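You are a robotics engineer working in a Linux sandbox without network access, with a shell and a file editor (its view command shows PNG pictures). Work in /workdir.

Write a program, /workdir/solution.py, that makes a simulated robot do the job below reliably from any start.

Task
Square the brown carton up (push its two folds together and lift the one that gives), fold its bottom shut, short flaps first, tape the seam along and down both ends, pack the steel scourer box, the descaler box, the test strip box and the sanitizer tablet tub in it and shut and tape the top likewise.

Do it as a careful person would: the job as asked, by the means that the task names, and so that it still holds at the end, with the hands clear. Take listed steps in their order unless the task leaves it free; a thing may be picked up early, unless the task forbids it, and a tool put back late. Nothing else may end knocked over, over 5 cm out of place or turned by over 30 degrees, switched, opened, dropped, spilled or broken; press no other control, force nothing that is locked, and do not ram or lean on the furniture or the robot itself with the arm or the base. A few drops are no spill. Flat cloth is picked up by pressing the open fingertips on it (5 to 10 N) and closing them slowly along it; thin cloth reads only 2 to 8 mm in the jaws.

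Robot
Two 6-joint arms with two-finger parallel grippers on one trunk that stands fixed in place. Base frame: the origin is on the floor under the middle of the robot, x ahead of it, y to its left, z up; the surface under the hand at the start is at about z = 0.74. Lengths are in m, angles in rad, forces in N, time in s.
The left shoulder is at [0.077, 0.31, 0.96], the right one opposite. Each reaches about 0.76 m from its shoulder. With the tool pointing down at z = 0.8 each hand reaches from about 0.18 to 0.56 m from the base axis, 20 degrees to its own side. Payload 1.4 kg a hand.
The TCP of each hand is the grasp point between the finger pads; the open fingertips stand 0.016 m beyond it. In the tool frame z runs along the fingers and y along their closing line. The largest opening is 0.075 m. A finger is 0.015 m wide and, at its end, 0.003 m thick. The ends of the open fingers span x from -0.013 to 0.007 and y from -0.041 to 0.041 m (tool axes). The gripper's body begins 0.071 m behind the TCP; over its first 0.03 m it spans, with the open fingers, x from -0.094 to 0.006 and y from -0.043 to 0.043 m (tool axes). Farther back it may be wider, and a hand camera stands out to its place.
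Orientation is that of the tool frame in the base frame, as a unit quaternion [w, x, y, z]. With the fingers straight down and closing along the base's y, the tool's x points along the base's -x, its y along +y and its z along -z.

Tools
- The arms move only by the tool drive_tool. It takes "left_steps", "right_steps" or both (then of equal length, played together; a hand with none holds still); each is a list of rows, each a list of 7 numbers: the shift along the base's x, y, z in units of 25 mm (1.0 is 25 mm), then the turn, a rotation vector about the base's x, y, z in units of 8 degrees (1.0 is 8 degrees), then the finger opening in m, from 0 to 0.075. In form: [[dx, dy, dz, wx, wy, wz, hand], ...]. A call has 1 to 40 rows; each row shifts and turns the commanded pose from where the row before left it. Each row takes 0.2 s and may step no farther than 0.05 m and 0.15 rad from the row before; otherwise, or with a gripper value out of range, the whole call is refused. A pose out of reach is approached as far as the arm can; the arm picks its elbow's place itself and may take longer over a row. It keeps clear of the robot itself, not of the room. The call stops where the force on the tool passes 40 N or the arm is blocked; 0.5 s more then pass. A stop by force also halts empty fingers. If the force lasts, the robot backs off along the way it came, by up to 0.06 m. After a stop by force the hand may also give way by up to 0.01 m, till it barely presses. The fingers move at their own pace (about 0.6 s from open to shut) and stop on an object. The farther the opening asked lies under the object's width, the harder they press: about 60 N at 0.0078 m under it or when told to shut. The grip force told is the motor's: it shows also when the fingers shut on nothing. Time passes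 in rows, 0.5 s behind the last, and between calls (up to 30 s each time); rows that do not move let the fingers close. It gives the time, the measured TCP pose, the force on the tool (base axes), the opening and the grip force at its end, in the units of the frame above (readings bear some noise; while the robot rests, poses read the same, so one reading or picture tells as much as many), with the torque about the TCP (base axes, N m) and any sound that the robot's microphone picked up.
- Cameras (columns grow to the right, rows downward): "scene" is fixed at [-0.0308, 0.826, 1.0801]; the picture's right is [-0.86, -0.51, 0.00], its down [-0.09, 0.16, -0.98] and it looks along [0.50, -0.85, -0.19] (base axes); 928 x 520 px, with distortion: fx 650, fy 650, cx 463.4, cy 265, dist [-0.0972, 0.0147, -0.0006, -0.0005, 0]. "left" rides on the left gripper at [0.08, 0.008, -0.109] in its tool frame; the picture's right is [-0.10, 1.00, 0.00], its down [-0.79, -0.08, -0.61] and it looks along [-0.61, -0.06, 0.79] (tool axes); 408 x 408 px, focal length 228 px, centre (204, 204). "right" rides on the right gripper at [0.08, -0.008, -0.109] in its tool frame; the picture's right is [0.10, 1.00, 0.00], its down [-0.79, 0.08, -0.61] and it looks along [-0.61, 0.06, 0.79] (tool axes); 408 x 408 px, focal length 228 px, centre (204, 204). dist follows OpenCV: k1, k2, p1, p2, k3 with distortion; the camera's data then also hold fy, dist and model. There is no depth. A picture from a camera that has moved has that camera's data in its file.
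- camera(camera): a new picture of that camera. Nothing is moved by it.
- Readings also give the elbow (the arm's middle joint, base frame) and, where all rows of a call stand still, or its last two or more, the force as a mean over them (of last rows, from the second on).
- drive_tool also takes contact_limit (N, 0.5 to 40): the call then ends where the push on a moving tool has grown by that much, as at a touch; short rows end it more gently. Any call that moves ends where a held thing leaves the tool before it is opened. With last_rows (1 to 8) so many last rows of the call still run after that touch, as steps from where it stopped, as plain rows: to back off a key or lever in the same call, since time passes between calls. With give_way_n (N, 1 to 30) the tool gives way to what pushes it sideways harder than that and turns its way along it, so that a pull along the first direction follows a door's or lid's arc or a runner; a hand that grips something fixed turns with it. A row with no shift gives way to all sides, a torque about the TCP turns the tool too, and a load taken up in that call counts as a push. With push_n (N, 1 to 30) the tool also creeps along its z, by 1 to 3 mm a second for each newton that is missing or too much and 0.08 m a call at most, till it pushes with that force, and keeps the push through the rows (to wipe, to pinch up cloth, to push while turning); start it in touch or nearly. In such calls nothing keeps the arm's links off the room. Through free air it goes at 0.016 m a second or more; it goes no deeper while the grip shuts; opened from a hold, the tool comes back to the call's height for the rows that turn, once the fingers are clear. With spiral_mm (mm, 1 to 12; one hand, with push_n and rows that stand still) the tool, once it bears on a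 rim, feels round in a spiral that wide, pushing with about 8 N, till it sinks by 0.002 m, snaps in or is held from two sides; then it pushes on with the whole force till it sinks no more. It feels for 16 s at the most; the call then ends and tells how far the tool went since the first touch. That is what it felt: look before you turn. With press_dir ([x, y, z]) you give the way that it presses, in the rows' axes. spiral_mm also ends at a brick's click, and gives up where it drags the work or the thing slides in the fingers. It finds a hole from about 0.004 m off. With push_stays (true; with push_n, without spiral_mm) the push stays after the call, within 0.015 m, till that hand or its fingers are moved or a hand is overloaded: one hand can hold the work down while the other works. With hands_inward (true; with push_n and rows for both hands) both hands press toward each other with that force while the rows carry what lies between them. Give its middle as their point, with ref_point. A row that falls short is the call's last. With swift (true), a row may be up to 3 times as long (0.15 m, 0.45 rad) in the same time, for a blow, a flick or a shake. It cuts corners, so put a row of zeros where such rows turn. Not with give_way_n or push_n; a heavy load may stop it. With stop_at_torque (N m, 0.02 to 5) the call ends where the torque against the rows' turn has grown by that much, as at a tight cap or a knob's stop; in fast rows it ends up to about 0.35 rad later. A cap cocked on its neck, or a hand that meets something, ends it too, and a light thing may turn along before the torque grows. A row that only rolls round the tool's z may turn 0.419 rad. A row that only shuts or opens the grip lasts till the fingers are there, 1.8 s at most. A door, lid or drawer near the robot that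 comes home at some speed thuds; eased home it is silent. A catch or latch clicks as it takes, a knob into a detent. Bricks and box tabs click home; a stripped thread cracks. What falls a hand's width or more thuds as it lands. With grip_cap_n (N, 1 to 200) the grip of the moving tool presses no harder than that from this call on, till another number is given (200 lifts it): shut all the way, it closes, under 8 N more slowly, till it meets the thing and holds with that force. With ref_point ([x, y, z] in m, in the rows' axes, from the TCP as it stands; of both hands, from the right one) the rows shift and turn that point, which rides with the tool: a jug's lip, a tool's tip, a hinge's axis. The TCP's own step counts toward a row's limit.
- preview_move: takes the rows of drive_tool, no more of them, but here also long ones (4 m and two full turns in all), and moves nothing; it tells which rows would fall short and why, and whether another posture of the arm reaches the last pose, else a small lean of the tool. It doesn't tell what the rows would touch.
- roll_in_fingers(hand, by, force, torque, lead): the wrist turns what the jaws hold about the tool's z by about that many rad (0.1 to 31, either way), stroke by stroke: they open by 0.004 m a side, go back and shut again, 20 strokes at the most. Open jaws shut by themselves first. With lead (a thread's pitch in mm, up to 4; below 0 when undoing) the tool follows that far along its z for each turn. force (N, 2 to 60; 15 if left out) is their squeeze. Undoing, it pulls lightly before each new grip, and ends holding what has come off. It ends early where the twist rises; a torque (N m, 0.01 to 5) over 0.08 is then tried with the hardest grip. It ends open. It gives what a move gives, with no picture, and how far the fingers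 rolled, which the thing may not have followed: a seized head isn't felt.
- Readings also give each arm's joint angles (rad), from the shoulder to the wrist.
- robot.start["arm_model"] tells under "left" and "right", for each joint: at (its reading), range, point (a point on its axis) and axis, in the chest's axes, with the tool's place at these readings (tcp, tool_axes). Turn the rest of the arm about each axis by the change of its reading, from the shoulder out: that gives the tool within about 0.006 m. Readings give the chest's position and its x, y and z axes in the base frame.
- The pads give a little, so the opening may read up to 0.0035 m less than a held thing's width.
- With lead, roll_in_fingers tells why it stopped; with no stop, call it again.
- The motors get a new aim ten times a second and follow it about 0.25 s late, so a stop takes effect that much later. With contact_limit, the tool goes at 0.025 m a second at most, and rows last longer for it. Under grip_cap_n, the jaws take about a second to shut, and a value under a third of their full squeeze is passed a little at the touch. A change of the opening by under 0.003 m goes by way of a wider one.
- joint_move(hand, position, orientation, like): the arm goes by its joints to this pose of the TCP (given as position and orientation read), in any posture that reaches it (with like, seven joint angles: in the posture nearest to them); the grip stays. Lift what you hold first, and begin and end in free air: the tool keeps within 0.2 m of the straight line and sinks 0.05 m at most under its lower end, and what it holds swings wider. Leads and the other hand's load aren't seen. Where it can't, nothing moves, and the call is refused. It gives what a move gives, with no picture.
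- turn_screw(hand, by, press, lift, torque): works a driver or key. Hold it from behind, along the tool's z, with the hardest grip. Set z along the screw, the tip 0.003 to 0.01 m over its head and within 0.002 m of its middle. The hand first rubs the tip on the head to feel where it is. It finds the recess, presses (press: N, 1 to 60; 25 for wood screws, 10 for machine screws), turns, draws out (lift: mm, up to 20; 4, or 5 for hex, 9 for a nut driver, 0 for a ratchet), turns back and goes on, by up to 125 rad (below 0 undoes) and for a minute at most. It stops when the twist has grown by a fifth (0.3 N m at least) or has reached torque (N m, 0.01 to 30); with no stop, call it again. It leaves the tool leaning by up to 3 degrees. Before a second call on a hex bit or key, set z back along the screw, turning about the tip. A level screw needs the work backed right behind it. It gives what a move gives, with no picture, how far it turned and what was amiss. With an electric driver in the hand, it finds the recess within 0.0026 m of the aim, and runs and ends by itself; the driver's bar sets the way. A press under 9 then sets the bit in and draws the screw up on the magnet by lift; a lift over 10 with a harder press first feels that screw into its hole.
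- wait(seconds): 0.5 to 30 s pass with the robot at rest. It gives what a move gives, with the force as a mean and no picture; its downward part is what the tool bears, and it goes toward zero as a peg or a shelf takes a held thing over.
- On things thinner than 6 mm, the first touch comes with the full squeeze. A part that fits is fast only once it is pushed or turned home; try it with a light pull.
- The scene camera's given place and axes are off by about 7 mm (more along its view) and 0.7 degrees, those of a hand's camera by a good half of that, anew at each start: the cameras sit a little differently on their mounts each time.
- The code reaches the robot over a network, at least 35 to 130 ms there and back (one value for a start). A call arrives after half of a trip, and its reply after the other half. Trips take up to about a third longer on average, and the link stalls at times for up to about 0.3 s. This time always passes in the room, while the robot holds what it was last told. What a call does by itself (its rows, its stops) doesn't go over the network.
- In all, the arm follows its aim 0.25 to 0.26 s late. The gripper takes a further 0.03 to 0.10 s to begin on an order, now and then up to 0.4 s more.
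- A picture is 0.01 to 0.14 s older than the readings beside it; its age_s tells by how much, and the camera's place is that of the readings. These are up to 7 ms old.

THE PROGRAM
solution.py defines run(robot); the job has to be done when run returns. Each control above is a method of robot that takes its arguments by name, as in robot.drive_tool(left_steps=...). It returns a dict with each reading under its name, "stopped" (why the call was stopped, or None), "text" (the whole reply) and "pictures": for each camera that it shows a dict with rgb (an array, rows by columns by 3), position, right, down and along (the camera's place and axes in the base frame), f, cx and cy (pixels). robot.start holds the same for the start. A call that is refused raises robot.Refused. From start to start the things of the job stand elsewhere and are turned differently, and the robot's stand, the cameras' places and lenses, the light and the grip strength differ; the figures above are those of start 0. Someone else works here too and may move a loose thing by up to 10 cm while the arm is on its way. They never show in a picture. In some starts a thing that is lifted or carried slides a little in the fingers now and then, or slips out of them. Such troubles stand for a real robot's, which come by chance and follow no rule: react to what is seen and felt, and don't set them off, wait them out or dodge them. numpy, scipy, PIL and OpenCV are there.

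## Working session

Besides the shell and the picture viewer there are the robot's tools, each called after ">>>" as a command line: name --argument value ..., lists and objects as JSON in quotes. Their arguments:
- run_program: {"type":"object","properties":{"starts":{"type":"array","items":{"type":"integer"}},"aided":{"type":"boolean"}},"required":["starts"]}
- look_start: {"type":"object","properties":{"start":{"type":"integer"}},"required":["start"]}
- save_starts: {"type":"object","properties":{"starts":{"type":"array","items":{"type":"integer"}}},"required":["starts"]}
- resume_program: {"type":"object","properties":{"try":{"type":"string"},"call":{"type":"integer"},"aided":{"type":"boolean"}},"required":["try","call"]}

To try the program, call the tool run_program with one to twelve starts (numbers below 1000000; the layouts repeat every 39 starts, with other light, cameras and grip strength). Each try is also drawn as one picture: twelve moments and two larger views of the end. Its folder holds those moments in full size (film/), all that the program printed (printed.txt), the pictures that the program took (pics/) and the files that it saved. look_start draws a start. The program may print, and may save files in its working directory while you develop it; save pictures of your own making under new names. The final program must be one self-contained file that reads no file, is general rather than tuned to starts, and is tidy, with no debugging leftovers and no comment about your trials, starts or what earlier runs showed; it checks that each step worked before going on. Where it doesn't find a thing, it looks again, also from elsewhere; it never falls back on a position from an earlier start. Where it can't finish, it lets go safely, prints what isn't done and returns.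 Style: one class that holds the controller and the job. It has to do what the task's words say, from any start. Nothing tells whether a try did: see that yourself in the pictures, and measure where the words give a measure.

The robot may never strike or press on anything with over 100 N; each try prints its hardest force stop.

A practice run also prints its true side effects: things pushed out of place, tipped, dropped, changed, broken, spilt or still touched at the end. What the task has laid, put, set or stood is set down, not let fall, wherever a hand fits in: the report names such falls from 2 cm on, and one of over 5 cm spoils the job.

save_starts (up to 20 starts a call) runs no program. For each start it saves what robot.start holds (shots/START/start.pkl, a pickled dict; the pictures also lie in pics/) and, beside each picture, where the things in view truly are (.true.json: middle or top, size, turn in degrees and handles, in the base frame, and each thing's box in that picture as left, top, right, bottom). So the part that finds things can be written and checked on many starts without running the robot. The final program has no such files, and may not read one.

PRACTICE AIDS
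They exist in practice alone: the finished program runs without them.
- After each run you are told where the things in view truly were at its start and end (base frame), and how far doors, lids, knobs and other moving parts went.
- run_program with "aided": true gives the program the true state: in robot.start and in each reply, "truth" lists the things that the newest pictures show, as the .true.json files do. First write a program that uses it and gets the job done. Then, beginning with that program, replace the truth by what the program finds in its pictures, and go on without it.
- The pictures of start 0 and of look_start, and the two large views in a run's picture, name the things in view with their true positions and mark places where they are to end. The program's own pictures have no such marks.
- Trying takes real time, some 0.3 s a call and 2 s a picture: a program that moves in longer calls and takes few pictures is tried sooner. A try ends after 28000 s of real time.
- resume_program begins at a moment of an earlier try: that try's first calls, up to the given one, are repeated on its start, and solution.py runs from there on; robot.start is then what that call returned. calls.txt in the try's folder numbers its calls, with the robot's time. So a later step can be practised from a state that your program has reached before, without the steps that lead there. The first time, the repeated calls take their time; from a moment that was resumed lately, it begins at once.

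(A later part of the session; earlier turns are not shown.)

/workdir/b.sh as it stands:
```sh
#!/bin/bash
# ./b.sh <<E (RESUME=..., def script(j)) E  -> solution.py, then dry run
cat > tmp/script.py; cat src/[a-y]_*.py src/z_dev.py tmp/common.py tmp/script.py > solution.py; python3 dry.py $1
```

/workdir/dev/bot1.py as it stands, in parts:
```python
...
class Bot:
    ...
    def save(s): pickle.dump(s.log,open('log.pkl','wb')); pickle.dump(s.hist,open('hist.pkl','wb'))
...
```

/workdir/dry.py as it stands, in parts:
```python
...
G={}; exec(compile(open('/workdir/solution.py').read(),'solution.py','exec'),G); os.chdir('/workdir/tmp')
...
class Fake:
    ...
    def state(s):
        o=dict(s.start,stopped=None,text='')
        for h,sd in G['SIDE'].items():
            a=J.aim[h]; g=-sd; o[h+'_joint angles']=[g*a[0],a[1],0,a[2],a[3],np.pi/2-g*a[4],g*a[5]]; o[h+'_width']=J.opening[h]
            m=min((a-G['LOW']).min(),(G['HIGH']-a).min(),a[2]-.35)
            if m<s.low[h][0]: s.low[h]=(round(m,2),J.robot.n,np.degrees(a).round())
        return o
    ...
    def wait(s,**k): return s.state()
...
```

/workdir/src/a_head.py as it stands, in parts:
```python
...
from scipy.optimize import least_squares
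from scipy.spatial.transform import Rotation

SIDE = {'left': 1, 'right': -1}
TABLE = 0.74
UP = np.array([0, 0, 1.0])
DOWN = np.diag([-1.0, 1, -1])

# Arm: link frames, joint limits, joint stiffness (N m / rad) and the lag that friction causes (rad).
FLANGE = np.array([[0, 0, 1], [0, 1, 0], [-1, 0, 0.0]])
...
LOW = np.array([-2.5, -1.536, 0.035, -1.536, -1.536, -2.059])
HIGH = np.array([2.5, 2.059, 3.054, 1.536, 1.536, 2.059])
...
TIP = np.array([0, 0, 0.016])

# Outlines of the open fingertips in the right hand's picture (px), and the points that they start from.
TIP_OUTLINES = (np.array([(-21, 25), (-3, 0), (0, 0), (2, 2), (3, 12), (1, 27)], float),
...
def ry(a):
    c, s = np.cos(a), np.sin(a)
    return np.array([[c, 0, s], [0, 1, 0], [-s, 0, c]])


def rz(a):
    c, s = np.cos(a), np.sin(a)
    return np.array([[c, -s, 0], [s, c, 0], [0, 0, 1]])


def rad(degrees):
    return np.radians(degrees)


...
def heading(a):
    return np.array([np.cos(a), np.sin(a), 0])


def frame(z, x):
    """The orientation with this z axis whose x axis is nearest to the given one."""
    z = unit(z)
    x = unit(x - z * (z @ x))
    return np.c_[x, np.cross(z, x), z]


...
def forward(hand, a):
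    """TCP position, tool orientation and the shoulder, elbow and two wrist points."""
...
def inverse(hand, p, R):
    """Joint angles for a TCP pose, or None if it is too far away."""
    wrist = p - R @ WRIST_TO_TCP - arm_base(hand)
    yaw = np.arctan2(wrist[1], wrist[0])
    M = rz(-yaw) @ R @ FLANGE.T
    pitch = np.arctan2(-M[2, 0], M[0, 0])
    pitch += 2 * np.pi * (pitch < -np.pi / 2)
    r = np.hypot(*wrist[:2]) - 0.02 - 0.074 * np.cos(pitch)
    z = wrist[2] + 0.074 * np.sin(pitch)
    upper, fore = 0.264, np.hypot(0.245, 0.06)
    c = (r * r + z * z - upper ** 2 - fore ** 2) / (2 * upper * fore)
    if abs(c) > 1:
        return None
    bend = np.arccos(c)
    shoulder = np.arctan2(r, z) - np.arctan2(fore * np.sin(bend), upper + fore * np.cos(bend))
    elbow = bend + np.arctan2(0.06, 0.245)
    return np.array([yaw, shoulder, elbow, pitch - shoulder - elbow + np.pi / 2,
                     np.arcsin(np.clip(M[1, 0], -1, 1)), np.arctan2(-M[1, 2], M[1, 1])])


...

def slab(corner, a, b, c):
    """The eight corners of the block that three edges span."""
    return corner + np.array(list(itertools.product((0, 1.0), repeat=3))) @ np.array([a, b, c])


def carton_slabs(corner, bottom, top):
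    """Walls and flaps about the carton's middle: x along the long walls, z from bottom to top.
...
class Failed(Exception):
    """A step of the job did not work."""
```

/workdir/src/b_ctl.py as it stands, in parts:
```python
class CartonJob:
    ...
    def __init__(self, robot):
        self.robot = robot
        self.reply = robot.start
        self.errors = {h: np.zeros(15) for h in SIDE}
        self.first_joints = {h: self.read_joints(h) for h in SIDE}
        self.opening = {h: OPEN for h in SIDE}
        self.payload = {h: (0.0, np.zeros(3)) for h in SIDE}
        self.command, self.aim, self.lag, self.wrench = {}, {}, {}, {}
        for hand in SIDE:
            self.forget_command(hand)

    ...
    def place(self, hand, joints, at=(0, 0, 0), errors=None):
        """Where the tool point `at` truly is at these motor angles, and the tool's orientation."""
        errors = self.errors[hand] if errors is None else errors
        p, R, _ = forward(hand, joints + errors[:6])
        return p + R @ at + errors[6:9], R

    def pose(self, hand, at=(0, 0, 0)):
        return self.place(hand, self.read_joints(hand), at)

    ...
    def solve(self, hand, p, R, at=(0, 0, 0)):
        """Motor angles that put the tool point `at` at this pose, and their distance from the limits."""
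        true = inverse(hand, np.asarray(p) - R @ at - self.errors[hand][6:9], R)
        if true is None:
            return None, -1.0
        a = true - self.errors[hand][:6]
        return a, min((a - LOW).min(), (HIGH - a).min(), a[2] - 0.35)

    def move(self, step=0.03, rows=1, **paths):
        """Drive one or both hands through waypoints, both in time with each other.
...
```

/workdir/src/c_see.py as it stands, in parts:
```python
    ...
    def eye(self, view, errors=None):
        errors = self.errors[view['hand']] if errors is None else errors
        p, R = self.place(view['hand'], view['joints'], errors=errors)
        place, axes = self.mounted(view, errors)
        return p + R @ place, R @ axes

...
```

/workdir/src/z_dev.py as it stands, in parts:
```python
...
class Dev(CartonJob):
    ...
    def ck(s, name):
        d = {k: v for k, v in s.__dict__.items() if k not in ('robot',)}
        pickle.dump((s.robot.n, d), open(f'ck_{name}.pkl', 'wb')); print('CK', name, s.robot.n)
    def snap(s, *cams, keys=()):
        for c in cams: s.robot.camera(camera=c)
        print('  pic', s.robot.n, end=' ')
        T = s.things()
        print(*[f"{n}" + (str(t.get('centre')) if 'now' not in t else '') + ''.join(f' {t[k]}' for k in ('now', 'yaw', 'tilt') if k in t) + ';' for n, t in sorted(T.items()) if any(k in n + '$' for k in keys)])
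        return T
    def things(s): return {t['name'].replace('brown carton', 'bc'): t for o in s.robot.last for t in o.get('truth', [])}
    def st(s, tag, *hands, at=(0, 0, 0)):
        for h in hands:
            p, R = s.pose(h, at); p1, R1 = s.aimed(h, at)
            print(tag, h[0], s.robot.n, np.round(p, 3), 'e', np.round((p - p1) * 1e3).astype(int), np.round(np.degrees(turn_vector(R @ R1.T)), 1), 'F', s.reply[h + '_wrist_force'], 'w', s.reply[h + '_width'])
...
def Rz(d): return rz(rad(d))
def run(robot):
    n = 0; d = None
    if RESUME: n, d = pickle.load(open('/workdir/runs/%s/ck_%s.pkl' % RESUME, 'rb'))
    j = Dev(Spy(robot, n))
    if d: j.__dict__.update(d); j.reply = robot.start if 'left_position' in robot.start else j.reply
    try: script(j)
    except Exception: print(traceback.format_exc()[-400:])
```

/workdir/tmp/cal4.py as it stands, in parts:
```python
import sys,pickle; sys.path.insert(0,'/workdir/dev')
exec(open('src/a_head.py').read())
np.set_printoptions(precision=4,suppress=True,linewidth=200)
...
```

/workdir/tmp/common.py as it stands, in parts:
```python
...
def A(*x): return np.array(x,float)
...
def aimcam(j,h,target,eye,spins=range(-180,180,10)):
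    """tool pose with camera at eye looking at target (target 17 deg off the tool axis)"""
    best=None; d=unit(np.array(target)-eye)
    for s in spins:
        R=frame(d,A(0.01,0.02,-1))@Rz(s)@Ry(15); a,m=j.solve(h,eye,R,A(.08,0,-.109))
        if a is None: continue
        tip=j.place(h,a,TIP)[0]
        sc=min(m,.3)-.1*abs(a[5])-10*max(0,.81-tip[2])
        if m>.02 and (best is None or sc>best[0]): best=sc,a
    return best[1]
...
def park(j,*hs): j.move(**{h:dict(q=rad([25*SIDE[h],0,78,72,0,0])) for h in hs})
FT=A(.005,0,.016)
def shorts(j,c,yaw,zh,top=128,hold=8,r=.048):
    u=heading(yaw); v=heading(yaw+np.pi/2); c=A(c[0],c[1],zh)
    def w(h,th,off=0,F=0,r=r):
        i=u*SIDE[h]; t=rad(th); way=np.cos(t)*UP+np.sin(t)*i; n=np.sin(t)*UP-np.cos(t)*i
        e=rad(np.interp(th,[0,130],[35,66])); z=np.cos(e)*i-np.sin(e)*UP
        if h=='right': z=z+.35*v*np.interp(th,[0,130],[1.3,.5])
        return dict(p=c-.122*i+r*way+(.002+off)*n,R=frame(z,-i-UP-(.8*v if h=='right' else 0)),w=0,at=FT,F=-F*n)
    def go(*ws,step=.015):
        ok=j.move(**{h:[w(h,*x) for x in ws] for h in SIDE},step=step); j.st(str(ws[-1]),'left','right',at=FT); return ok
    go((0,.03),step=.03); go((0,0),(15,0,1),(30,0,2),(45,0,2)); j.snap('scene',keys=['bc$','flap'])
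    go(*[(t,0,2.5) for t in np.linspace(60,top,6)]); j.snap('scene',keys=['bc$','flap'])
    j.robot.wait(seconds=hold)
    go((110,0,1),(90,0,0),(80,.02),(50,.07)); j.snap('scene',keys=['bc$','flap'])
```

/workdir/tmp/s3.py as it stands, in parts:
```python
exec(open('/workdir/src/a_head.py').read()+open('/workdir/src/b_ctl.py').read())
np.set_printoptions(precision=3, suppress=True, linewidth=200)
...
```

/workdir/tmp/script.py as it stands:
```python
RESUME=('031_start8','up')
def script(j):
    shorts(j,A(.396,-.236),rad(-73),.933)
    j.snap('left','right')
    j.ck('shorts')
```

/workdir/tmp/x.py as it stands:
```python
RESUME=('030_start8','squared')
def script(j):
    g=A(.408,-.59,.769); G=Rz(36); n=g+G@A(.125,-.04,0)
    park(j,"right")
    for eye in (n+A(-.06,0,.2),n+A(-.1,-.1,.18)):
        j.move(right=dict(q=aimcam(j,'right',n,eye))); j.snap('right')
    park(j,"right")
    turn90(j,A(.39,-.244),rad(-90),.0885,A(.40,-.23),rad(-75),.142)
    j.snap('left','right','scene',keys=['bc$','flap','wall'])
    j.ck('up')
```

View /workdir/tmp/a.png

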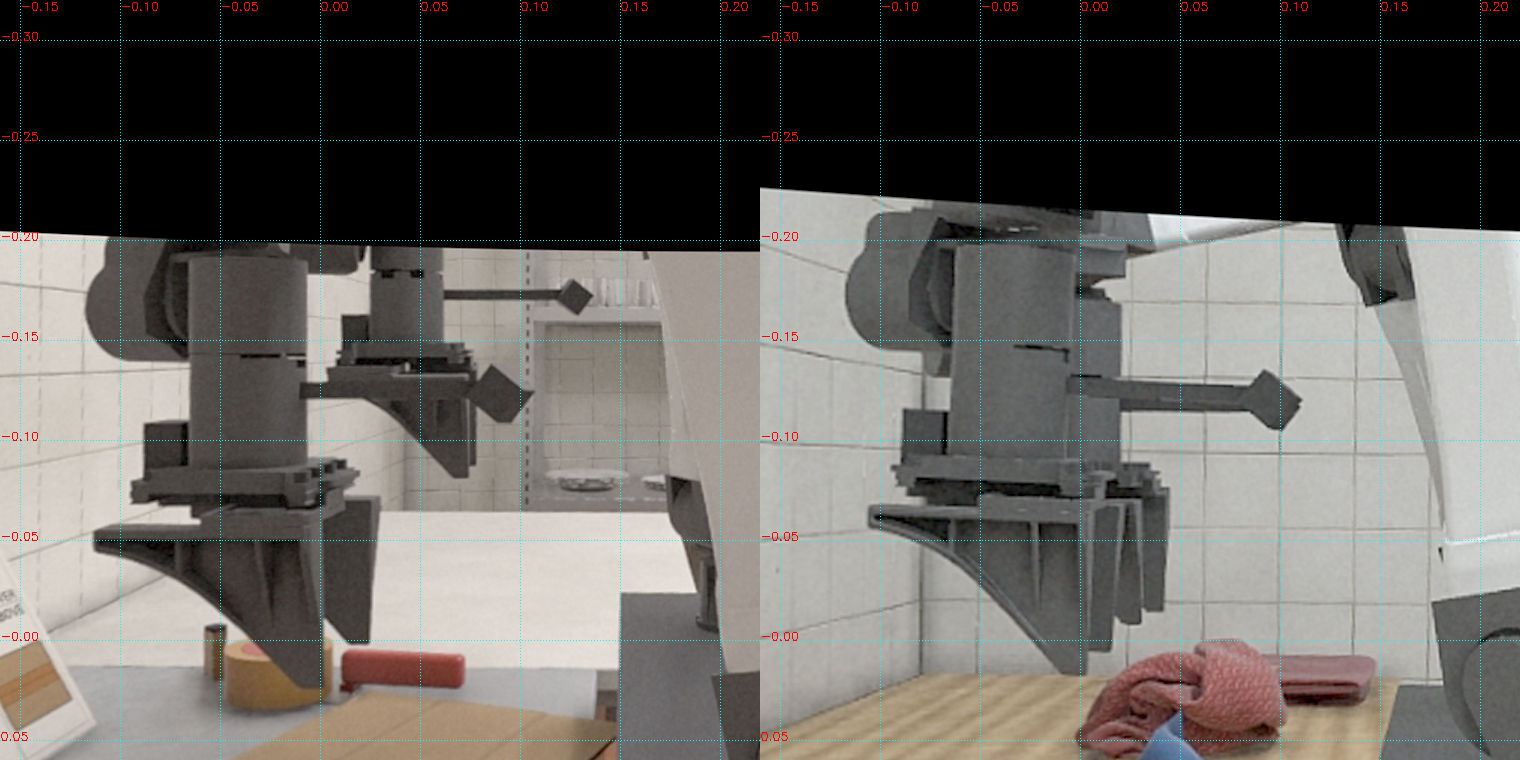

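```bash
cd /workdir && python3 - <<'E'
import re
s=open('src/a_head.py').read()
s=s.replace('''# Outlines of the open''','''# Balls (x, y, z, radius) that cover one finger, from its pad outward, and the rest of the hand.
FINGER_BALLS = np.array([(-3, 3, 0, 7), (-5, 6, -18, 11), (-25, 5, -18, 9), (-7, 8, -38, 14), (-30, 8, -38, 14), (-50, 6, -40, 10),
                         (-8, 11, -60, 15), (-35, 11, -60, 15), (-62, 10, -58, 13), (-85, 10, -60, 11)]) / 1000
HAND_BALLS = np.array([*itertools.product((-77, -44, -11), (-27, 0, 27), [-85], [19]), (-44, 0, -115, 33), (-44, 0, -145, 33),
                       (-44, 0, -180, 34), (15, 0, -125, 10), (40, 0, -125, 10), (62, 0, -125, 10), (87, 0, -120, 21)]) / 1000

# Outlines of the open''')
s=s.replace('''    """Joint angles for a TCP pose, or None if it is too far away."""''','''    """Joint angles for a TCP pose. If it is too far away, the elbow bends backward."""''')
s=s.replace('''    if abs(c) > 1:
        return None
    bend = np.arccos(c)
''','''    bend = np.arccos(np.clip(c, -1, 1)) - 3 * max(c - 1, 0)
''')
s=s.replace('''def slab(corner''','''def arm_balls(hand, a, opening):
    """Balls that cover an arm, as rows of centre, radius and the gap that each should keep from things."""
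    p, R, (shoulder, elbow, pitch, wrist) = forward(hand, a)
    finger = FINGER_BALLS + [0, opening / 2, 0, 0]
    tool = np.r_[finger, finger * [1, -1, 1, 1], HAND_BALLS]
    fore, swing = (rz(a[0]) @ ry(angle - np.pi / 2)[:, 2] for angle in (a[1] + a[2], a[1] + a[2] + a[3]))
    links = np.r_[np.linspace(shoulder, elbow, 5), np.linspace(elbow + 0.06 * fore, pitch, 6), [wrist + 0.04 * swing]]
    return np.r_[np.c_[p + tool[:, :3] @ R.T, tool[:, 3], np.clip(-0.25 * tool[:, 2] - 0.003, -0.003, 0.015)],
                 np.c_[links, np.full((len(links), 2), (0.04, 0.02))]]


def gaps(balls, slabs):
    """The distance of each ball from the nearest block."""
    edges = slabs[:, [4, 2, 1]] - slabs[:, :1]
    size = np.linalg.norm(edges, axis=2)
    beyond = np.abs(np.einsum('bsk,sek->bse', balls[:, None, :3] - slabs.mean(1), edges / size[..., None])) - size / 2
    return (np.linalg.norm(np.maximum(beyond, 0), axis=2) + np.minimum(beyond.max(2), 0)).min(1) - balls[:, 3]


def block(centre, size, axes=np.eye(3)):
    edges = (axes * size).T
    return slab(centre - edges.sum(0) / 2, *edges)


def slab(corner''')
s=s.replace('''np.array(list(itertools.product((0, 1.0), repeat=3))) @''','''CORNERS @''')
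s=s.replace('''DOWN = np.diag([-1.0, 1, -1])
''','''DOWN = np.diag([-1.0, 1, -1])
CORNERS = np.array(list(itertools.product((0, 1.0), repeat=3)))
''')
open('src/a_head.py','w').write(s)
s=open('src/b_ctl.py').read()
s=s.replace('''        true = inverse(hand, np.asarray(p) - R @ at - self.errors[hand][6:9], R)
        if true is None:
            return None, -1.0
        a = true - self.errors[hand][:6]
''','''        a = inverse(hand, np.asarray(p) - R @ at - self.errors[hand][6:9], R) - self.errors[hand][:6]
''')
s=s.replace('''        self.command, self.aim,''','''        self.obstacles = {'table': [block([0.5, 0, TABLE - 0.1], [3, 3, 0.2])], 'platform': [block([-0.04, 0, 0.7], [0.4, 1.1, 0.41])]}
        self.command, self.aim,''')
open('src/b_ctl.py','w').write(s)
open('src/b_plan.py','w').write('''
    # ------------------------------------------------------------------ planning

    def slabs(self, *but):
        return np.array([s for name, slabs in self.obstacles.items() if name not in but for s in slabs])

    def balls(self, hand, joints, opening):
        balls = arm_balls(hand, joints + self.errors[hand][:6], opening)
        balls[:, :3] += self.errors[hand][6:9]
        return balls

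    def shortfalls(self, paths, fixed):
        """By how much these paths lack joint range and clearance: 0 is ample, from 1 on they cannot be run.

        A waypoint's `avoid` holds blocks that stand there at that moment only.
        """
        joints, opening, lacks = dict(self.aim), dict(self.opening), []
        balls = {h: self.balls(h, joints[h], opening[h]) for h in SIDE}
        for k, step in enumerate(zip(*paths.values())):
            for hand, to in zip(paths, step):
                a = to['q'] if 'q' in to else self.solve(hand, to['p'], to['R'], to.get('at', np.zeros(3)))[0]
                opening[hand] = to.get('w', opening[hand])
                own = balls[hand] = self.balls(hand, a, opening[hand])
                lacks.append(np.r_[LOW + 0.16 - a, a + 0.16 - HIGH, 0.55 - a[2]] / 0.15)
                lacks.append((own[:, 4] - gaps(own, np.r_[fixed, to['avoid']] if 'avoid' in to else fixed)) / np.maximum(own[:, 4], 0.008))
                lacks.append(np.abs(a - joints[hand]) - (1.2 if k else 9))
                joints[hand] = a
            left, right = balls['left'], balls['right']
            between = (cdist(left[:, :3], right[:, :3]) - right[:, 3]).min(1) - left[:, 3]
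            lacks.append(1 - between / 0.025)
        return np.maximum(np.concatenate(lacks), 0)

    def choose(self, plan, usual, spread, but=(), tries=6):
        """The parameters near the usual ones for which `plan` gives paths with ample room, and their worst shortfall."""
        fixed, usual, spread = self.slabs(*but), np.asarray(usual, float), np.asarray(spread, float)
        random, best = np.random.default_rng(0), None
        for k in range(tries):
            fit = least_squares(lambda x: np.r_[self.shortfalls(plan(*(usual + spread * x)), fixed), 0.3 * x],
                                random.normal(size=len(usual)) * min(k, 1.5), max_nfev=25, ftol=0.003, diff_step=None)
            best = fit if best is None or fit.cost < best.cost else best
            worst = best.fun[:-len(usual)].max()
            if worst < 0.5:
                break
        return usual + spread * best.x, worst

    def planned(self, plan, usual, spread, but=()):
        x, worst = self.choose(plan, usual, spread, but)
        print('  plan', np.round(x, 2), round(worst, 2))
        if worst > 1:
            raise Failed('there is no room for the arms')
        return plan(*x)

    def travel(self, **goals):
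        """Bring the hands through free air to these waypoints, round whatever stands between."""
        ends = {h: to['q'] if 'q' in to else self.solve(h, to['p'], to['R'], to.get('at', np.zeros(3)))[0] for h, to in goals.items()}
        widths = {h: to.get('w', self.opening[h]) for h, to in goals.items()}

        def plan(*x):
            paths = {}
            for (hand, end), bends in zip(ends.items(), np.reshape(x, (-1, 2, 6))):
                f = np.linspace(0, 1, 13)[1:, None]
                way = self.aim[hand] + f * (end - self.aim[hand]) + np.sin(np.pi * f * [1, 2]) @ bends
                paths[hand] = [dict(q=q, w=w) for q, w in zip(way, np.interp(f[:, 0], [0.3, 0.7], [self.opening[hand], widths[hand]]))]
            return paths

        return self.move(step=0.04, **self.planned(plan, np.zeros(12 * len(goals)), np.full(12 * len(goals), 0.4)))
''')
s=open('src/a_head.py').read()
s=s.replace('from scipy.spatial.transform','from scipy.spatial.distance import cdist\nfrom scipy.spatial.transform')
open('src/a_head.py','w').write(s)
s=open('tmp/common.py').read()
s=s[:s.index('FT=A(')]
s=s.replace("        if a is None: continue\n","")
s+='''FT=A(.005,0,.016)
def cslabs(c,yaw,zc,up,down=(0,0,0,0)):
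    """flaps order: +v long, +u short, -v long, -u short"""
    return carton_slabs(rad(90),rad(down),rad(up))@rz(yaw).T+[c[0],c[1],zc]
def gunslabs(p,G): return np.array([block(A(-.094,-.017,0),[.125,.034,.022]),block(A(.028,.0075,0),[.11,.11,.052]),block(A(.12,-.04,0),[.07,.05,.056])])@G.T+p
def aimtool(i,el,az,roll):
    """tool z along i, dipped by el, swung by az; camera below/behind at roll 0"""
    i=Rz(az)@i; z=np.cos(rad(el))*i-np.sin(rad(el))*UP
    return frame(z,-np.sin(rad(el))*i-np.cos(rad(el))*UP)@Rz(roll)
def both(j,paths,a,b,step=.015,tag=''):
    ok=j.move(step=step,**{h:p[a:b] for h,p in paths.items()}); j.st(tag,*paths,at=FT); return ok
def shorts(j,c,yaw,zc,top=128,hold=8,r=.048,down=(0,0,0,0)):
    u=heading(yaw); c=A(c[0],c[1],zc+.052)
    K=[(0,.03,0),(0,0,0),(20,0,1),(45,0,2),(70,0,2.5),(90,0,2.5),(110,0,2.5),(top,0,2.5),(110,0,1),(90,0,0),(80,.02,0),(60,.05,0)]
    av=[cslabs(c,yaw,zc,[0,th+3,0,th+3],down) for th,_,_ in K]
    def plan(*x):
        P={}
        for h,(e0,e1,a0,a1,r0,r1) in zip(SIDE,np.reshape(x,(2,6))):
            i=u*SIDE[h]; P[h]=[]
            for (th,off,F),s in zip(K,av):
                t=rad(th); way=np.cos(t)*UP+np.sin(t)*i; n=np.sin(t)*UP-np.cos(t)*i; f=th/top
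                P[h].append(dict(p=c-.122*i+r*way+(.002+off)*n,R=aimtool(i,e0+f*(e1-e0),a0+f*(a1-a0),r0+f*(r1-r0)),w=0,at=FT,F=-F*n,avoid=s))
        return P
    P=j.planned(plan,[35,65,0,0,0,0]*2,[25,20,40,40,60,60]*2,but=['carton'])
    j.travel(**{h:p[0] for h,p in P.items()})
    both(j,P,1,4); j.snap('scene',keys=['bc$','flap'])
    both(j,P,4,8); j.snap('scene',keys=['bc$','flap'])
    j.robot.wait(seconds=hold)
    both(j,P,8,12); j.snap('scene',keys=['bc$','flap'])
    j.obstacles['carton']=cslabs(c,yaw,zc,[0,90,0,90],down)
def longs(j,c,yaw,zc,s=-.0,r=.06,top=92,down=(0,0,0,0)):
    """left hand folds the far flap, right hand the near one"""
    u=heading(yaw); v=heading(yaw+np.pi/2); c=A(c[0],c[1],zc+.056)
    K=[(0,.025,0),(0,0,0),(20,0,1),(45,0,2),(70,0,3),(top,0,3),(70,0,1),(45,0,0),(35,.03,0)]
    av=[cslabs(c,yaw,zc,[th+3,90,th+3,90],down) for th,_,_ in K]
    def plan(*x):
        P={}
        for h,(e0,e1,a0,a1,r0,r1,ds) in zip(SIDE,np.reshape(x,(2,7))):
            i=-v*SIDE[h]; P[h]=[]
            for (th,off,F),sl in zip(K,av):
                t=rad(th); way=np.cos(t)*UP+np.sin(t)*i; n=np.sin(t)*UP-np.cos(t)*i; f=th/top
                P[h].append(dict(p=c-.087*i+r*way+(.002+off)*n+ds*u,R=aimtool(u*SIDE[h],e0+f*(e1-e0),a0+f*(a1-a0),r0+f*(r1-r0)),w=0,at=FT,F=-F*n,avoid=sl))
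        return P
    P=j.planned(plan,[45,50,-20,-10,0,0,-.05,45,50,-60,-60,0,0,.02],[25,20,40,40,60,60,.03]*2,but=['carton'])
    j.travel(**{h:p[0] for h,p in P.items()})
    both(j,P,1,4); j.snap('scene',keys=['bc$','flap'])
    both(j,P,4,6); j.snap('scene',keys=['bc$','flap'])
    return P
'''
open('tmp/common.py','w').write(s)
E
./b.sh <<'E'
RESUME=('031_start8','up')
def script(j):
    c,yaw=A(.396,-.236),rad(-73)
    j.obstacles['gun']=gunslabs(A(.378,-.575,.769),Rz(40))
    j.obstacles['leaflet']=[block(A(.72,-.25,.87),[.2,.42,.27])]
    j.obstacles['carton']=cslabs(c,yaw,.881,[0]*4)
    shorts(j,c,yaw,.881)
    j.ck('shorts')
    P=longs(j,c,yaw,.881)
    j.robot.wait(seconds=8)
    both(j,P,6,9); j.snap('scene','left','right',keys=['bc$','flap'])
    j.ck('longs')
E
sed -i 's/with contextlib.redirect_stdout(io.StringIO()): G\[.script.\](J)/J.st=lambda *a,**k: 0; J.snap=lambda *a,**k: Any(); G["script"](J)/' dry.py; time python3 dry.py
```

```text
dry ok 8 calls 19 s {'left': (np.float64(0.2), 70, array([-55.,  58.,  31.,  66.,  -7.,  17.])), 'right': (np.float64(0.15), 71, array([-19.,  15.,  81.,  79.,  39., -89.]))}
  plan [ 35.    63.98  -0.     0.25  -0.     0.48  34.61  64.92 -44.88 -32.95  -1.79  -5.01] 0.51
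  plan [0. 0. 0. 0. 0. 0. 0. 0. 0. 0. 0. 0. 0. 0. 0. 0. 0. 0. 0. 0. 0. 0. 0. 0.] 0.51
  >> 66 None ['']
  >> 67 None ['']
  >> 68 None ['']
  >> 69 None ['']
  >> 70 None ['']
  plan [ 18.5   50.   -27.06 -10.    -3.76   0.    -0.06  45.    50.   -60.   -60.     0.    -0.     0.02] 0.51
  plan [ 0.    0.   -0.04  0.    0.    0.    0.    0.    0.07  0.    0.    0.    0.    0.    0.    0.    0.    0.    0.    0.    0.    0.    0.    0.  ] 0.51
  >> 71 None ['']
  >> 72 None ['']
  >> 73 None ['']
  >> 74 None ['']
  >> 75 None ['']
dry ok 8 calls 19 s {'left': (np.float64(0.2), 68, array([-55.,  58.,  31.,  66.,  -7.,  17.])), 'right': (np.float64(0.15), 69, array([-19.,  15.,  81.,  79.,  39., -89.]))}
real	0m46.549s
user	1m19.108s
sys	0m0.113s
```

```bash
cd /workdir && sed -i 's/np.linspace(shoulder, elbow, 5)/np.linspace(shoulder, elbow, 5)[2:]/' src/a_head.py && sed -i '1i import os; os.environ["OPENBLAS_NUM_THREADS"]="1"' dry.py && sed -i "s/stopped=None,text=''/stopped=None,text='t:'/" dry.py && cp tmp/script.py tmp/x.py && time ./b.sh < tmp/x.py
```

```text
  plan [ 35.    63.96   0.     0.33   0.     0.58  35.19  65.21 -44.81 -33.3   -1.13  -4.4 ] 0.03
  plan [0. 0. 0. 0. 0. 0. 0. 0. 0. 0. 0. 0. 0. 0. 0. 0. 0. 0. 0. 0. 0. 0. 0. 0.] 0.0
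  plan [ 53.57  52.54   8.72 -13.81  25.96 -11.    -0.12  45.    50.15 -60.   -60.01   0.    -0.28   0.02] 0.06
  plan [-0.12 -0.01  0.01  0.02 -0.03 -0.01 -0.07 -0.    0.01  0.02 -0.02 -0.01  0.    0.    0.    0.    0.    0.    0.    0.    0.    0.    0.    0.  ] 0.06
dry ok 8 calls 19 s {'left': (np.float64(0.19), 70, array([-44.,  49.,  31.,  65., -11.,  43.])), 'right': (np.float64(0.16), 69, array([-19.,  15.,  81.,  79.,  39., -88.]))}
real	0m4.522s
user	0m4.380s
sys	0m0.079s
```

```bash
cd /workdir && sed -i 's/random.normal(size=len(usual)) \* min(k, 1.5), max_nfev=25, ftol=0.003, diff_step=None)/random.uniform(-1.8, 1.8, len(usual)) * (k > 0), bounds=(-2, 2), max_nfev=25, ftol=0.003)/' src/b_plan.py && sed -i 's/\[25,20,40,40,60,60,.03\]\*2/[25,20,40,40,60,60,.025]*2/' tmp/common.py && time ./b.sh < tmp/x.py
```

```text
  plan [ 35.04  63.98  -0.01   0.31   0.04   0.89  36.03  65.71 -44.67 -33.27  -0.3   -7.71] 0.03
  plan [0. 0. 0. 0. 0. 0. 0. 0. 0. 0. 0. 0. 0. 0. 0. 0. 0. 0. 0. 0. 0. 0. 0. 0.] 0.0
  plan [ 28.75  47.36 -10.98  -4.66 -44.29   0.37  -0.06  45.    50.   -60.   -60.     0.    -0.     0.02] 0.1
  plan [ 0.   -0.   -0.01 -0.03 -0.   -0.    0.01  0.    0.01  0.03  0.01 -0.    0.    0.    0.    0.    0.    0.    0.    0.    0.    0.    0.    0.  ] 0.0
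dry ok 8 calls 20 s {'left': (np.float64(0.2), 74, array([-41.,  53.,  32.,  49., -31.,   0.])), 'right': (np.float64(0.15), 69, array([-18.,  15.,  81.,  79.,  38., -88.]))}
real	0m5.460s
user	0m5.396s
sys	0m0.039s
```

>>> resume_program --try "031_start8" --call 65 --aided true

```text
start 8: the program ran to its end; ended at 183 s after 18 calls; force stops 0; side effects: carton front bottom is still touched; picture: runs/032_start8/film.png
truly, at the start (base frame, m): brown carton middle [0.39, -0.165, 0.742], turned -90.0 degrees; steel scourer box middle [0.263, 0.018, 0.762], turned 106.0 degrees; brown carton inside top [0.34, -0.165, 0.828], turned -90.0 degrees; descaler box middle [0.454, 0.034, 0.758], turned -130.0 degrees; test strip box middle [0.321, 0.119, 0.753], turned -21.0 degrees; sanitizer tablet tub middle [0.557, 0.027, 0.762], turned -147.0 degrees; brown carton front bottom flap middle [0.291, -0.165, 0.742], turned to 0.0 degrees (shut 90.0, open 0.0); brown carton left bottom flap middle [0.295, -0.13, 0.749], turned to 0.0 degrees (shut 90.0, open 0.0); brown carton back bottom flap middle [0.291, -0.335, 0.752], turned to 0.0 degrees (shut 90.0, open 0.0); brown carton left wall middle [0.39, -0.13, 0.749], turned to 2.0 degrees (shut 90.0, open 0.0); brown carton back wall middle [0.39, -0.335, 0.752], turned to 178.0 degrees (shut 90.0, open 0.0); brown carton front top flap middle [0.489, -0.165, 0.742], turned to 0.0 degrees (shut 90.0, open 0.0); brown carton left top flap middle [0.485, -0.13, 0.749], turned to 0.0 degrees (shut 90.0, open 0.0); brown carton back top flap middle [0.489, -0.335, 0.752], turned to 0.0 degrees (shut 90.0, open 0.0); blue tea towel middle [0.382, 0.302, 0.764], its own corners [[0.32,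 0.398, 0.742], [0.338, 0.267, 0.741], [0.362, 0.2, 0.742], [0.518, 0.381, 0.742]], 27% lying open; red tape gun middle [0.399, -0.54, 0.769], turned 0.0 degrees
truly, at the end (base frame, m): brown carton middle [0.303, -0.239, 0.881], turned -82.0 degrees; steel scourer box middle [0.263, 0.018, 0.762], turned 106.0 degrees; brown carton inside top [0.388, -0.227, 0.931], turned -82.0 degrees; descaler box middle [0.454, 0.034, 0.758], turned -130.0 degrees; test strip box middle [0.321, 0.119, 0.753], turned -21.0 degrees; brown carton front bottom flap middle [0.302, -0.239, 0.98], turned to -0.6 degrees (shut 90.0, open 0.0); brown carton back bottom flap middle [0.476, -0.219, 0.98], turned to -0.9 degrees (shut 90.0, open 0.0); brown carton left bottom flap middle [0.376, -0.149, 0.948], turned to 70.6 degrees (shut 90.0, open 0.0); brown carton right bottom flap middle [0.401, -0.309, 0.947], turned to 71.3 degrees (shut 90.0, open 0.0); brown carton back wall middle [0.475, -0.219, 0.882], turned to 91.8 degrees (shut 90.0, open 0.0); brown carton left wall middle [0.371, -0.108, 0.882], turned to 88.2 degrees (shut 90.0, open 0.0); brown carton right wall middle [0.406, -0.35, 0.882], turned to 88.2 degrees (shut 90.0, open 0.0); brown carton front top flap middle [0.302, -0.239, 0.783], turned to -0.2 degrees (shut 90.0, open 0.0); brown carton back top flap middle [0.474, -0.219, 0.783], turned to 1.3 degrees (shut 90.0, open 0.0); brown carton left top flap middle [0.372, -0.108, 0.787], turned to -0.0 degrees (shut 90.0, open 0.0); brown carton right top flap middle [0.406, -0.35, 0.787], turned to 0.0 degrees (shut 90.0, open 0.0)
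truly, parts that move: brown carton front bottom flap turns from 90 (shut) to 0 (open) degrees: 0 at the start, -6.5 to 10.5 on the way, -0.6 at the end; brown carton left bottom flap turns from 90 (shut) to 0 (open) degrees: 0 at the start, 0 to 117.6 on the way, 70.6 at the end; brown carton back bottom flap turns from 90 (shut) to 0 (open) degrees: 0 at the start, -7.7 to 0 on the way, -0.9 at the end; brown carton left wall turns from 90 (shut) to 0 (open) degrees: 2 at the start, 2 to 93.4 on the way, 88.2 at the end; brown carton back wall turns from 90 (shut) to 0 (open) degrees: 178 at the start, 86.6 to 178 on the way, 91.8 at the end; brown carton front top flap turns from 90 (shut) to 0 (open) degrees: 0 at the start, -1.2 to 0.2 on the way, -0.2 at the end; brown carton left top flap turns from 90 (shut) to 0 (open) degrees: 0 at the start, 0 to 0 on the way, -0 at the end; brown carton back top flap turns from 90 (shut) to 0 (open) degrees: 0 at the start, 0 to 2 on the way, 1.3 at the end
] F [2.8, -7.6, 4.1] w 0.0
  pic 68 bc[0.316, -0.261, 0.881] -72.0 90; bc back bottom flap 0.0; bc front bottom flap 0.0; bc front top flap 0.1; bc left bottom flap 37.0; bc left top flap -0.0; bc right bottom flap 25.0; bc right top flap 0.0;
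 l 69 [ 0.376 -0.163  0.914] e [ 4 -7  9] [-1.9 -1.3  0.1] F [-3.9, 3.7, 2.1] w 0.0
 r 69 [ 0.43  -0.314  0.91 ] e [10  2  5] [ 0.6 -2.1 -0.1] F [-0.6, 1.0, 5.0] w 0.0
  pic 70 bc[0.316, -0.262, 0.881] -72.0 90; bc back bottom flap -1.2; bc back top flap 1.3; bc front bottom flap -1.4; bc left bottom flap 113.7; bc left top flap -0.0; bc right bottom flap 118.1; bc right top flap 0.0;
 l 72 [ 0.363 -0.136  1.001] e [-2 -2 -1] [0.3 0.5 0. ] F [3.0, -4.7, 2.2] w 0.0
 r 72 [ 0.428 -0.338  1.002] e [1 0 0] [-0.3  0.1  0.1] F [-3.0, 2.4, -2.0] w 0.0
  pic 73 bc[0.316, -0.262, 0.881] -72.0 90; bc back bottom flap -1.2; bc front bottom flap -1.4; bc front top flap 0.2; bc left bottom flap 70.6; bc left top flap -0.0; bc right bottom flap 71.5; bc right top flap 0.0;
CK shorts 73
  plan [ 28.75  47.36 -10.98  -4.66 -44.29   0.37  -0.06  45.    50.   -60.   -60.     0.    -0.     0.02] 0.1
  plan [ 0.   -0.   -0.01 -0.03 -0.   -0.    0.01  0.    0.01  0.03  0.01 -0.    0.    0.    0.    0.    0.    0.    0.    0.    0.    0.    0.    0.  ] 0.0
 l 75 [ 0.41  -0.17   0.965] e [-14  -1 -16] [ 1.6  3.5 -0.9] F [5.6, -5.6, 0.9] w 0.0
 r 75 [ 0.36  -0.271  0.978] e [ 2 -3 -3] [-0.3  0.2 -0.1] F [-3.2, -0.2, -2.0] w 0.0
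  pic 76 bc[0.305, -0.241, 0.881] -81.0 90; bc back bottom flap -0.9; bc back top flap 0.8; bc front bottom flap -0.7; bc front top flap -0.1; bc left bottom flap 70.5; bc left top flap -0.0; bc right bottom flap 71.3;
 l 77 [ 0.403 -0.169  0.924] e [ -2   6 -13] [1.6 1.7 0.7] F [-5.5, 5.3, -1.1] w 0.0
 r 77 [ 0.389 -0.266  0.96 ] e [13 -3 24] [ 0.2 -4.  -0.9] F [-0.4, -3.2, 15.5] w 0.0
  pic 78 bc[0.305, -0.241, 0.881] -81.0 90; bc back bottom flap -0.9; bc back top flap 1.4; bc front bottom flap 10.1; bc front top flap -0.6; bc left bottom flap 98.6; bc left top flap -0.0; bc right bottom flap 71.3;
 l 80 [ 0.457 -0.162  1.005] e [ 2 -2  1] [-0.2 -0.8  0.4] F [-6.0, 4.9, -1.1] w 0.0
 r 80 [ 0.329 -0.277  1.003] e [ 2  1 -2] [-0.3  0.1  0.1] F [0.6, 1.8, -2.8] w 0.0
  pic 83 bc[0.303, -0.239, 0.881] -82.0 90; bc back bottom flap -0.9; bc back top flap 1.3; bc front bottom flap -0.6; bc front top flap -0.2; bc left bottom flap 70.6; bc left top flap -0.0; bc right bottom flap 71.3; bc right top flap 0.0;
CK longs 83
```

```bash
cd /workdir && ls runs/032_start8/pics runs/032_start8/film; head -20 runs/032_start8/printed.txt; cat > crop.py <<'E'
import sys
from PIL import Image, ImageDraw
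# crop.py x0 y0 x1 y1 scale cols files  (coordinates as fractions)
x0,y0,x1,y1,sc=map(float,sys.argv[1:6]); cols=int(sys.argv[6]); ims=[]
for f in sys.argv[7:]:
    i=Image.open(f).convert('RGB'); W,H=i.size; i=i.crop((int(x0*W),int(y0*H),int(x1*W),int(y1*H)))
    i=i.resize((int(928*(x1-x0)*sc),int(520*(y1-y0)*sc)),Image.LANCZOS); ImageDraw.Draw(i).text((3,3),f.split('/')[-1][:-4],fill=(255,0,0)); ims.append(i)
w,h=ims[0].size; O=Image.new('RGB',(w*cols,h*((len(ims)+cols-1)//cols)))
for k,i in enumerate(ims): O.paste(i,(k%cols*w,k//cols*h))
O.save('/workdir/tmp/a.png')
E
python3 crop.py .35 .1 .85 .7 1.1 3 runs/032_start8/pics/*scene.png
```

```text
runs/032_start8/film:
00_102s.png
01_108s.png
02_127s.png
03_136s.png
04_141s.png
05_148s.png
06_159s.png
07_162s.png
08_170s.png
09_172s.png
10_183s.png
11_183s.png

runs/032_start8/pics:
089_scene.json
089_scene.png
092_scene.json
092_scene.png
094_scene.json
094_scene.png
098_scene.json
098_scene.png
101_scene.json
101_scene.png
103_scene.json
103_scene.png
107_scene.json
107_scene.png
108_left.json
108_left.png
109_right.json
109_right.png
  plan [ 35.04  63.98  -0.01   0.31   0.04   0.89  36.03  65.71 -44.67 -33.27  -0.3   -7.71] 0.03
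  plan [0. 0. 0. 0. 0. 0. 0. 0. 0. 0. 0. 0. 0. 0. 0. 0. 0. 0. 0. 0. 0. 0. 0. 0.] 0.0
 l 67 [ 0.371 -0.147  0.971] e [1 4 2] [ 0.1 -0.1  0.3] F [-5.0, 7.6, 0.2] w 0.0
 r 67 [ 0.436 -0.339  0.971] e [ 14 -17   3] [-2.9 -3.1 -0.9] F [2.8, -7.6, 4.1] w 0.0
  pic 68 bc[0.316, -0.261, 0.881] -72.0 90; bc back bottom flap 0.0; bc front bottom flap 0.0; bc front top flap 0.1; bc left bottom flap 37.0; bc left top flap -0.0; bc right bottom flap 25.0; bc right top flap 0.0;
 l 69 [ 0.376 -0.163  0.914] e [ 4 -7  9] [-1.9 -1.3  0.1] F [-3.9, 3.7, 2.1] w 0.0
 r 69 [ 0.43  -0.314  0.91 ] e [10  2  5] [ 0.6 -2.1 -0.1] F [-0.6, 1.0, 5.0] w 0.0
  pic 70 bc[0.316, -0.262, 0.881] -72.0 90; bc back bottom flap -1.2; bc back top flap 1.3; bc front bottom flap -1.4; bc left bottom flap 113.7; bc left top flap -0.0; bc right bottom flap 118.1; bc right top flap 0.0;
 l 72 [ 0.363 -0.136  1.001] e [-2 -2 -1] [0.3 0.5 0. ] F [3.0, -4.7, 2.2] w 0.0
 r 72 [ 0.428 -0.338  1.002] e [1 0 0] [-0.3  0.1  0.1] F [-3.0, 2.4, -2.0] w 0.0
  pic 73 bc[0.316, -0.262, 0.881] -72.0 90; bc back bottom flap -1.2; bc front bottom flap -1.4; bc front top flap 0.2; bc left bottom flap 70.6; bc left top flap -0.0; bc right bottom flap 71.5; bc right top flap 0.0;
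CK shorts 73
  plan [ 28.75  47.36 -10.98  -4.66 -44.29   0.37  -0.06  45.    50.   -60.   -60.     0.    -0.     0.02] 0.1
  plan [ 0.   -0.   -0.01 -0.03 -0.   -0.    0.01  0.    0.01  0.03  0.01 -0.    0.    0.    0.    0.    0.    0.    0.    0.    0.    0.    0.    0.  ] 0.0
 l 75 [ 0.41  -0.17   0.965] e [-14  -1 -16] [ 1.6  3.5 -0.9] F [5.6, -5.6, 0.9] w 0.0
 r 75 [ 0.36  -0.271  0.978] e [ 2 -3 -3] [-0.3  0.2 -0.1] F [-3.2, -0.2, -2.0] w 0.0
  pic 76 bc[0.305, -0.241, 0.881] -81.0 90; bc back bottom flap -0.9; bc back top flap 0.8; bc front bottom flap -0.7; bc front top flap -0.1; bc left bottom flap 70.5; bc left top flap -0.0; bc right bottom flap 71.3;
 l 77 [ 0.403 -0.169  0.924] e [ -2   6 -13] [1.6 1.7 0.7] F [-5.5, 5.3, -1.1] w 0.0
 r 77 [ 0.389 -0.266  0.96 ] e [13 -3 24] [ 0.2 -4.  -0.9] F [-0.4, -3.2, 15.5] w 0.0
  pic 78 bc[0.305, -0.241, 0.881] -81.0 90; bc back bottom flap -0.9; bc back top flap 1.4; bc front bottom flap 10.1; bc front top flap -0.6; bc left bottom flap 98.6; bc left top flap -0.0; bc right bottom flap 71.3;
```

View /workdir/tmp/a.png

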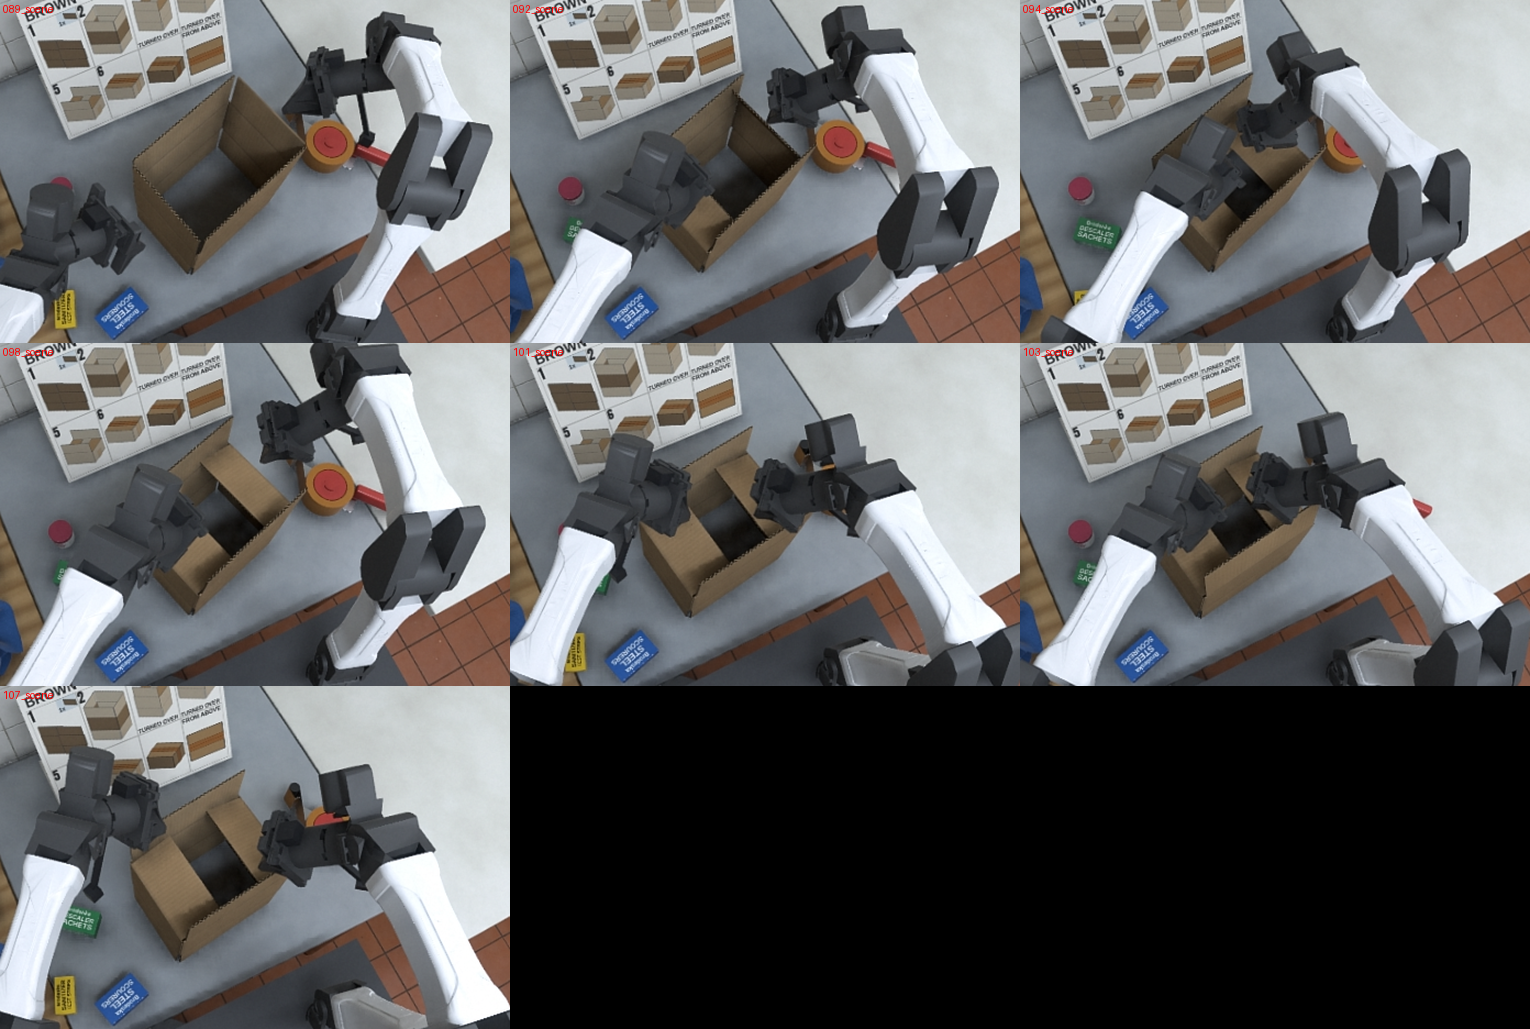

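```bash
cd /workdir && cat runs/032_start8/calls.txt | tail -22 | cut -c1-150; python3 crop.py .35 .1 .85 .7 1.1 3 runs/032_start8/film/0[3-8]*; ./b.sh <<'E'
RESUME=('032_start8','shorts')
def script(j):
    c,yaw=A(.396,-.236),rad(-73)
    mv=j.move
    def m(**k):
        for h in SIDE:
            for w in k[h]:
                if 'q' in w: b=j.balls(h,w['q'],0); print(h,j.place(h,w['q'],TIP)[0],gaps(b,j.slabs())[:4],gaps(b,j.slabs()).min().round(4))
        return mv(**k)
    j.move=m
    P=longs(j,c,yaw,.881)
E
```

```text
62 140.9 s drive_tool
63 141.0 s camera
64 141.1 s camera
65 141.1 s camera
66 145.7 s drive_tool
67 147.7 s drive_tool
68 147.7 s camera
69 150.1 s drive_tool
70 150.2 s camera
71 158.7 s wait
72 161.5 s drive_tool
73 161.6 s camera
74 167.3 s drive_tool
75 169.7 s drive_tool
76 169.7 s camera
77 171.7 s drive_tool
78 171.8 s camera
79 180.3 s wait
80 183.1 s drive_tool
81 183.2 s camera
82 183.2 s camera
83 183.3 s camera
  plan [ 28.75  47.36 -10.98  -4.66 -44.29   0.37  -0.06  45.    50.   -60.   -60.     0.    -0.     0.02] 0.1
  plan [ 0.   -0.   -0.01 -0.03 -0.   -0.    0.01  0.    0.01  0.03  0.01 -0.    0.    0.    0.    0.    0.    0.    0.    0.    0.    0.    0.    0.  ] 0.0
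left [ 0.378  -0.1398  1.0031] [0.0638 0.0569 0.0616 0.0564] 0.0564
left [ 0.39   -0.1423  1.0018] [0.0525 0.0452 0.0488 0.0438] 0.0438
left [ 0.402  -0.1458  1.002 ] [0.0418 0.0341 0.0373 0.0325] 0.0325
left [ 0.4137 -0.1506  1.004 ] [0.0316 0.0239 0.0278 0.0231] 0.0231
left [ 0.425  -0.1562  1.0074] [0.0222 0.0149 0.0212 0.0162] 0.0149
left [ 0.4357 -0.1617  1.0113] [0.0132 0.0077 0.0185 0.0122] 0.0077
left [ 0.4459 -0.166   1.0148] [0.0046 0.0032 0.0189 0.0109] 0.0032
left [ 0.4556 -0.1681  1.0165] [-0.003   0.0021  0.0201  0.011 ] -0.003
left [ 0.465  -0.1674  1.0158] [-0.003   0.0036  0.0226  0.0124] -0.003
left [ 0.4743 -0.1639  1.0124] [0.0067 0.0099 0.0272 0.0166] 0.0017
left [ 0.4834 -0.158   1.0068] [0.0175 0.0198 0.0347 0.0241] 0.0112
left [ 0.4923 -0.1505  1.0001] [0.0284 0.031  0.045  0.0342] 0.0218
right [ 0.4169 -0.3307  1.01  ] [0.0625 0.0515 0.067  0.0466] 0.0466
right [ 0.4054 -0.3271  1.0138] [0.0526 0.0428 0.0596 0.0404] 0.0404
right [ 0.3938 -0.3233  1.0166] [0.0429 0.0346 0.0526 0.0351] 0.0346
right [ 0.3822 -0.3194  1.0185] [0.0333 0.0271 0.046  0.031 ] 0.0271
right [ 0.3706 -0.3153  1.0195] [0.0239 0.0206 0.0399 0.0283] 0.0206
right [ 0.359  -0.3112  1.0195] [0.0147 0.0156 0.0345 0.0272] 0.0147
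right [ 0.3477 -0.307   1.0186] [0.0062 0.013  0.03   0.0269] 0.0062
right [ 0.3365 -0.3028  1.0168] [0.0005 0.0122 0.0266 0.0282] 0.0005
right [ 0.3256 -0.2985  1.014 ] [0.0007 0.0144 0.0241 0.0309] -0.0016
right [ 0.3151 -0.2942  1.0104] [0.0081 0.0191 0.0231 0.0347] 0.0048
right [ 0.3049 -0.29    1.0059] [0.0167 0.0254 0.0241 0.0395] 0.0135
right [ 0.2952 -0.2859  1.0005] [0.0249 0.0325 0.027  0.045 ] 0.0219
dry ok 3 calls 7 s {'left': (np.float64(0.2), 73, array([-35.,  57.,  32.,  41., -41., -15.])), 'right': (np.float64(0.44), 73, array([-20., -29., 122.,  63.,  39., -59.]))}
```

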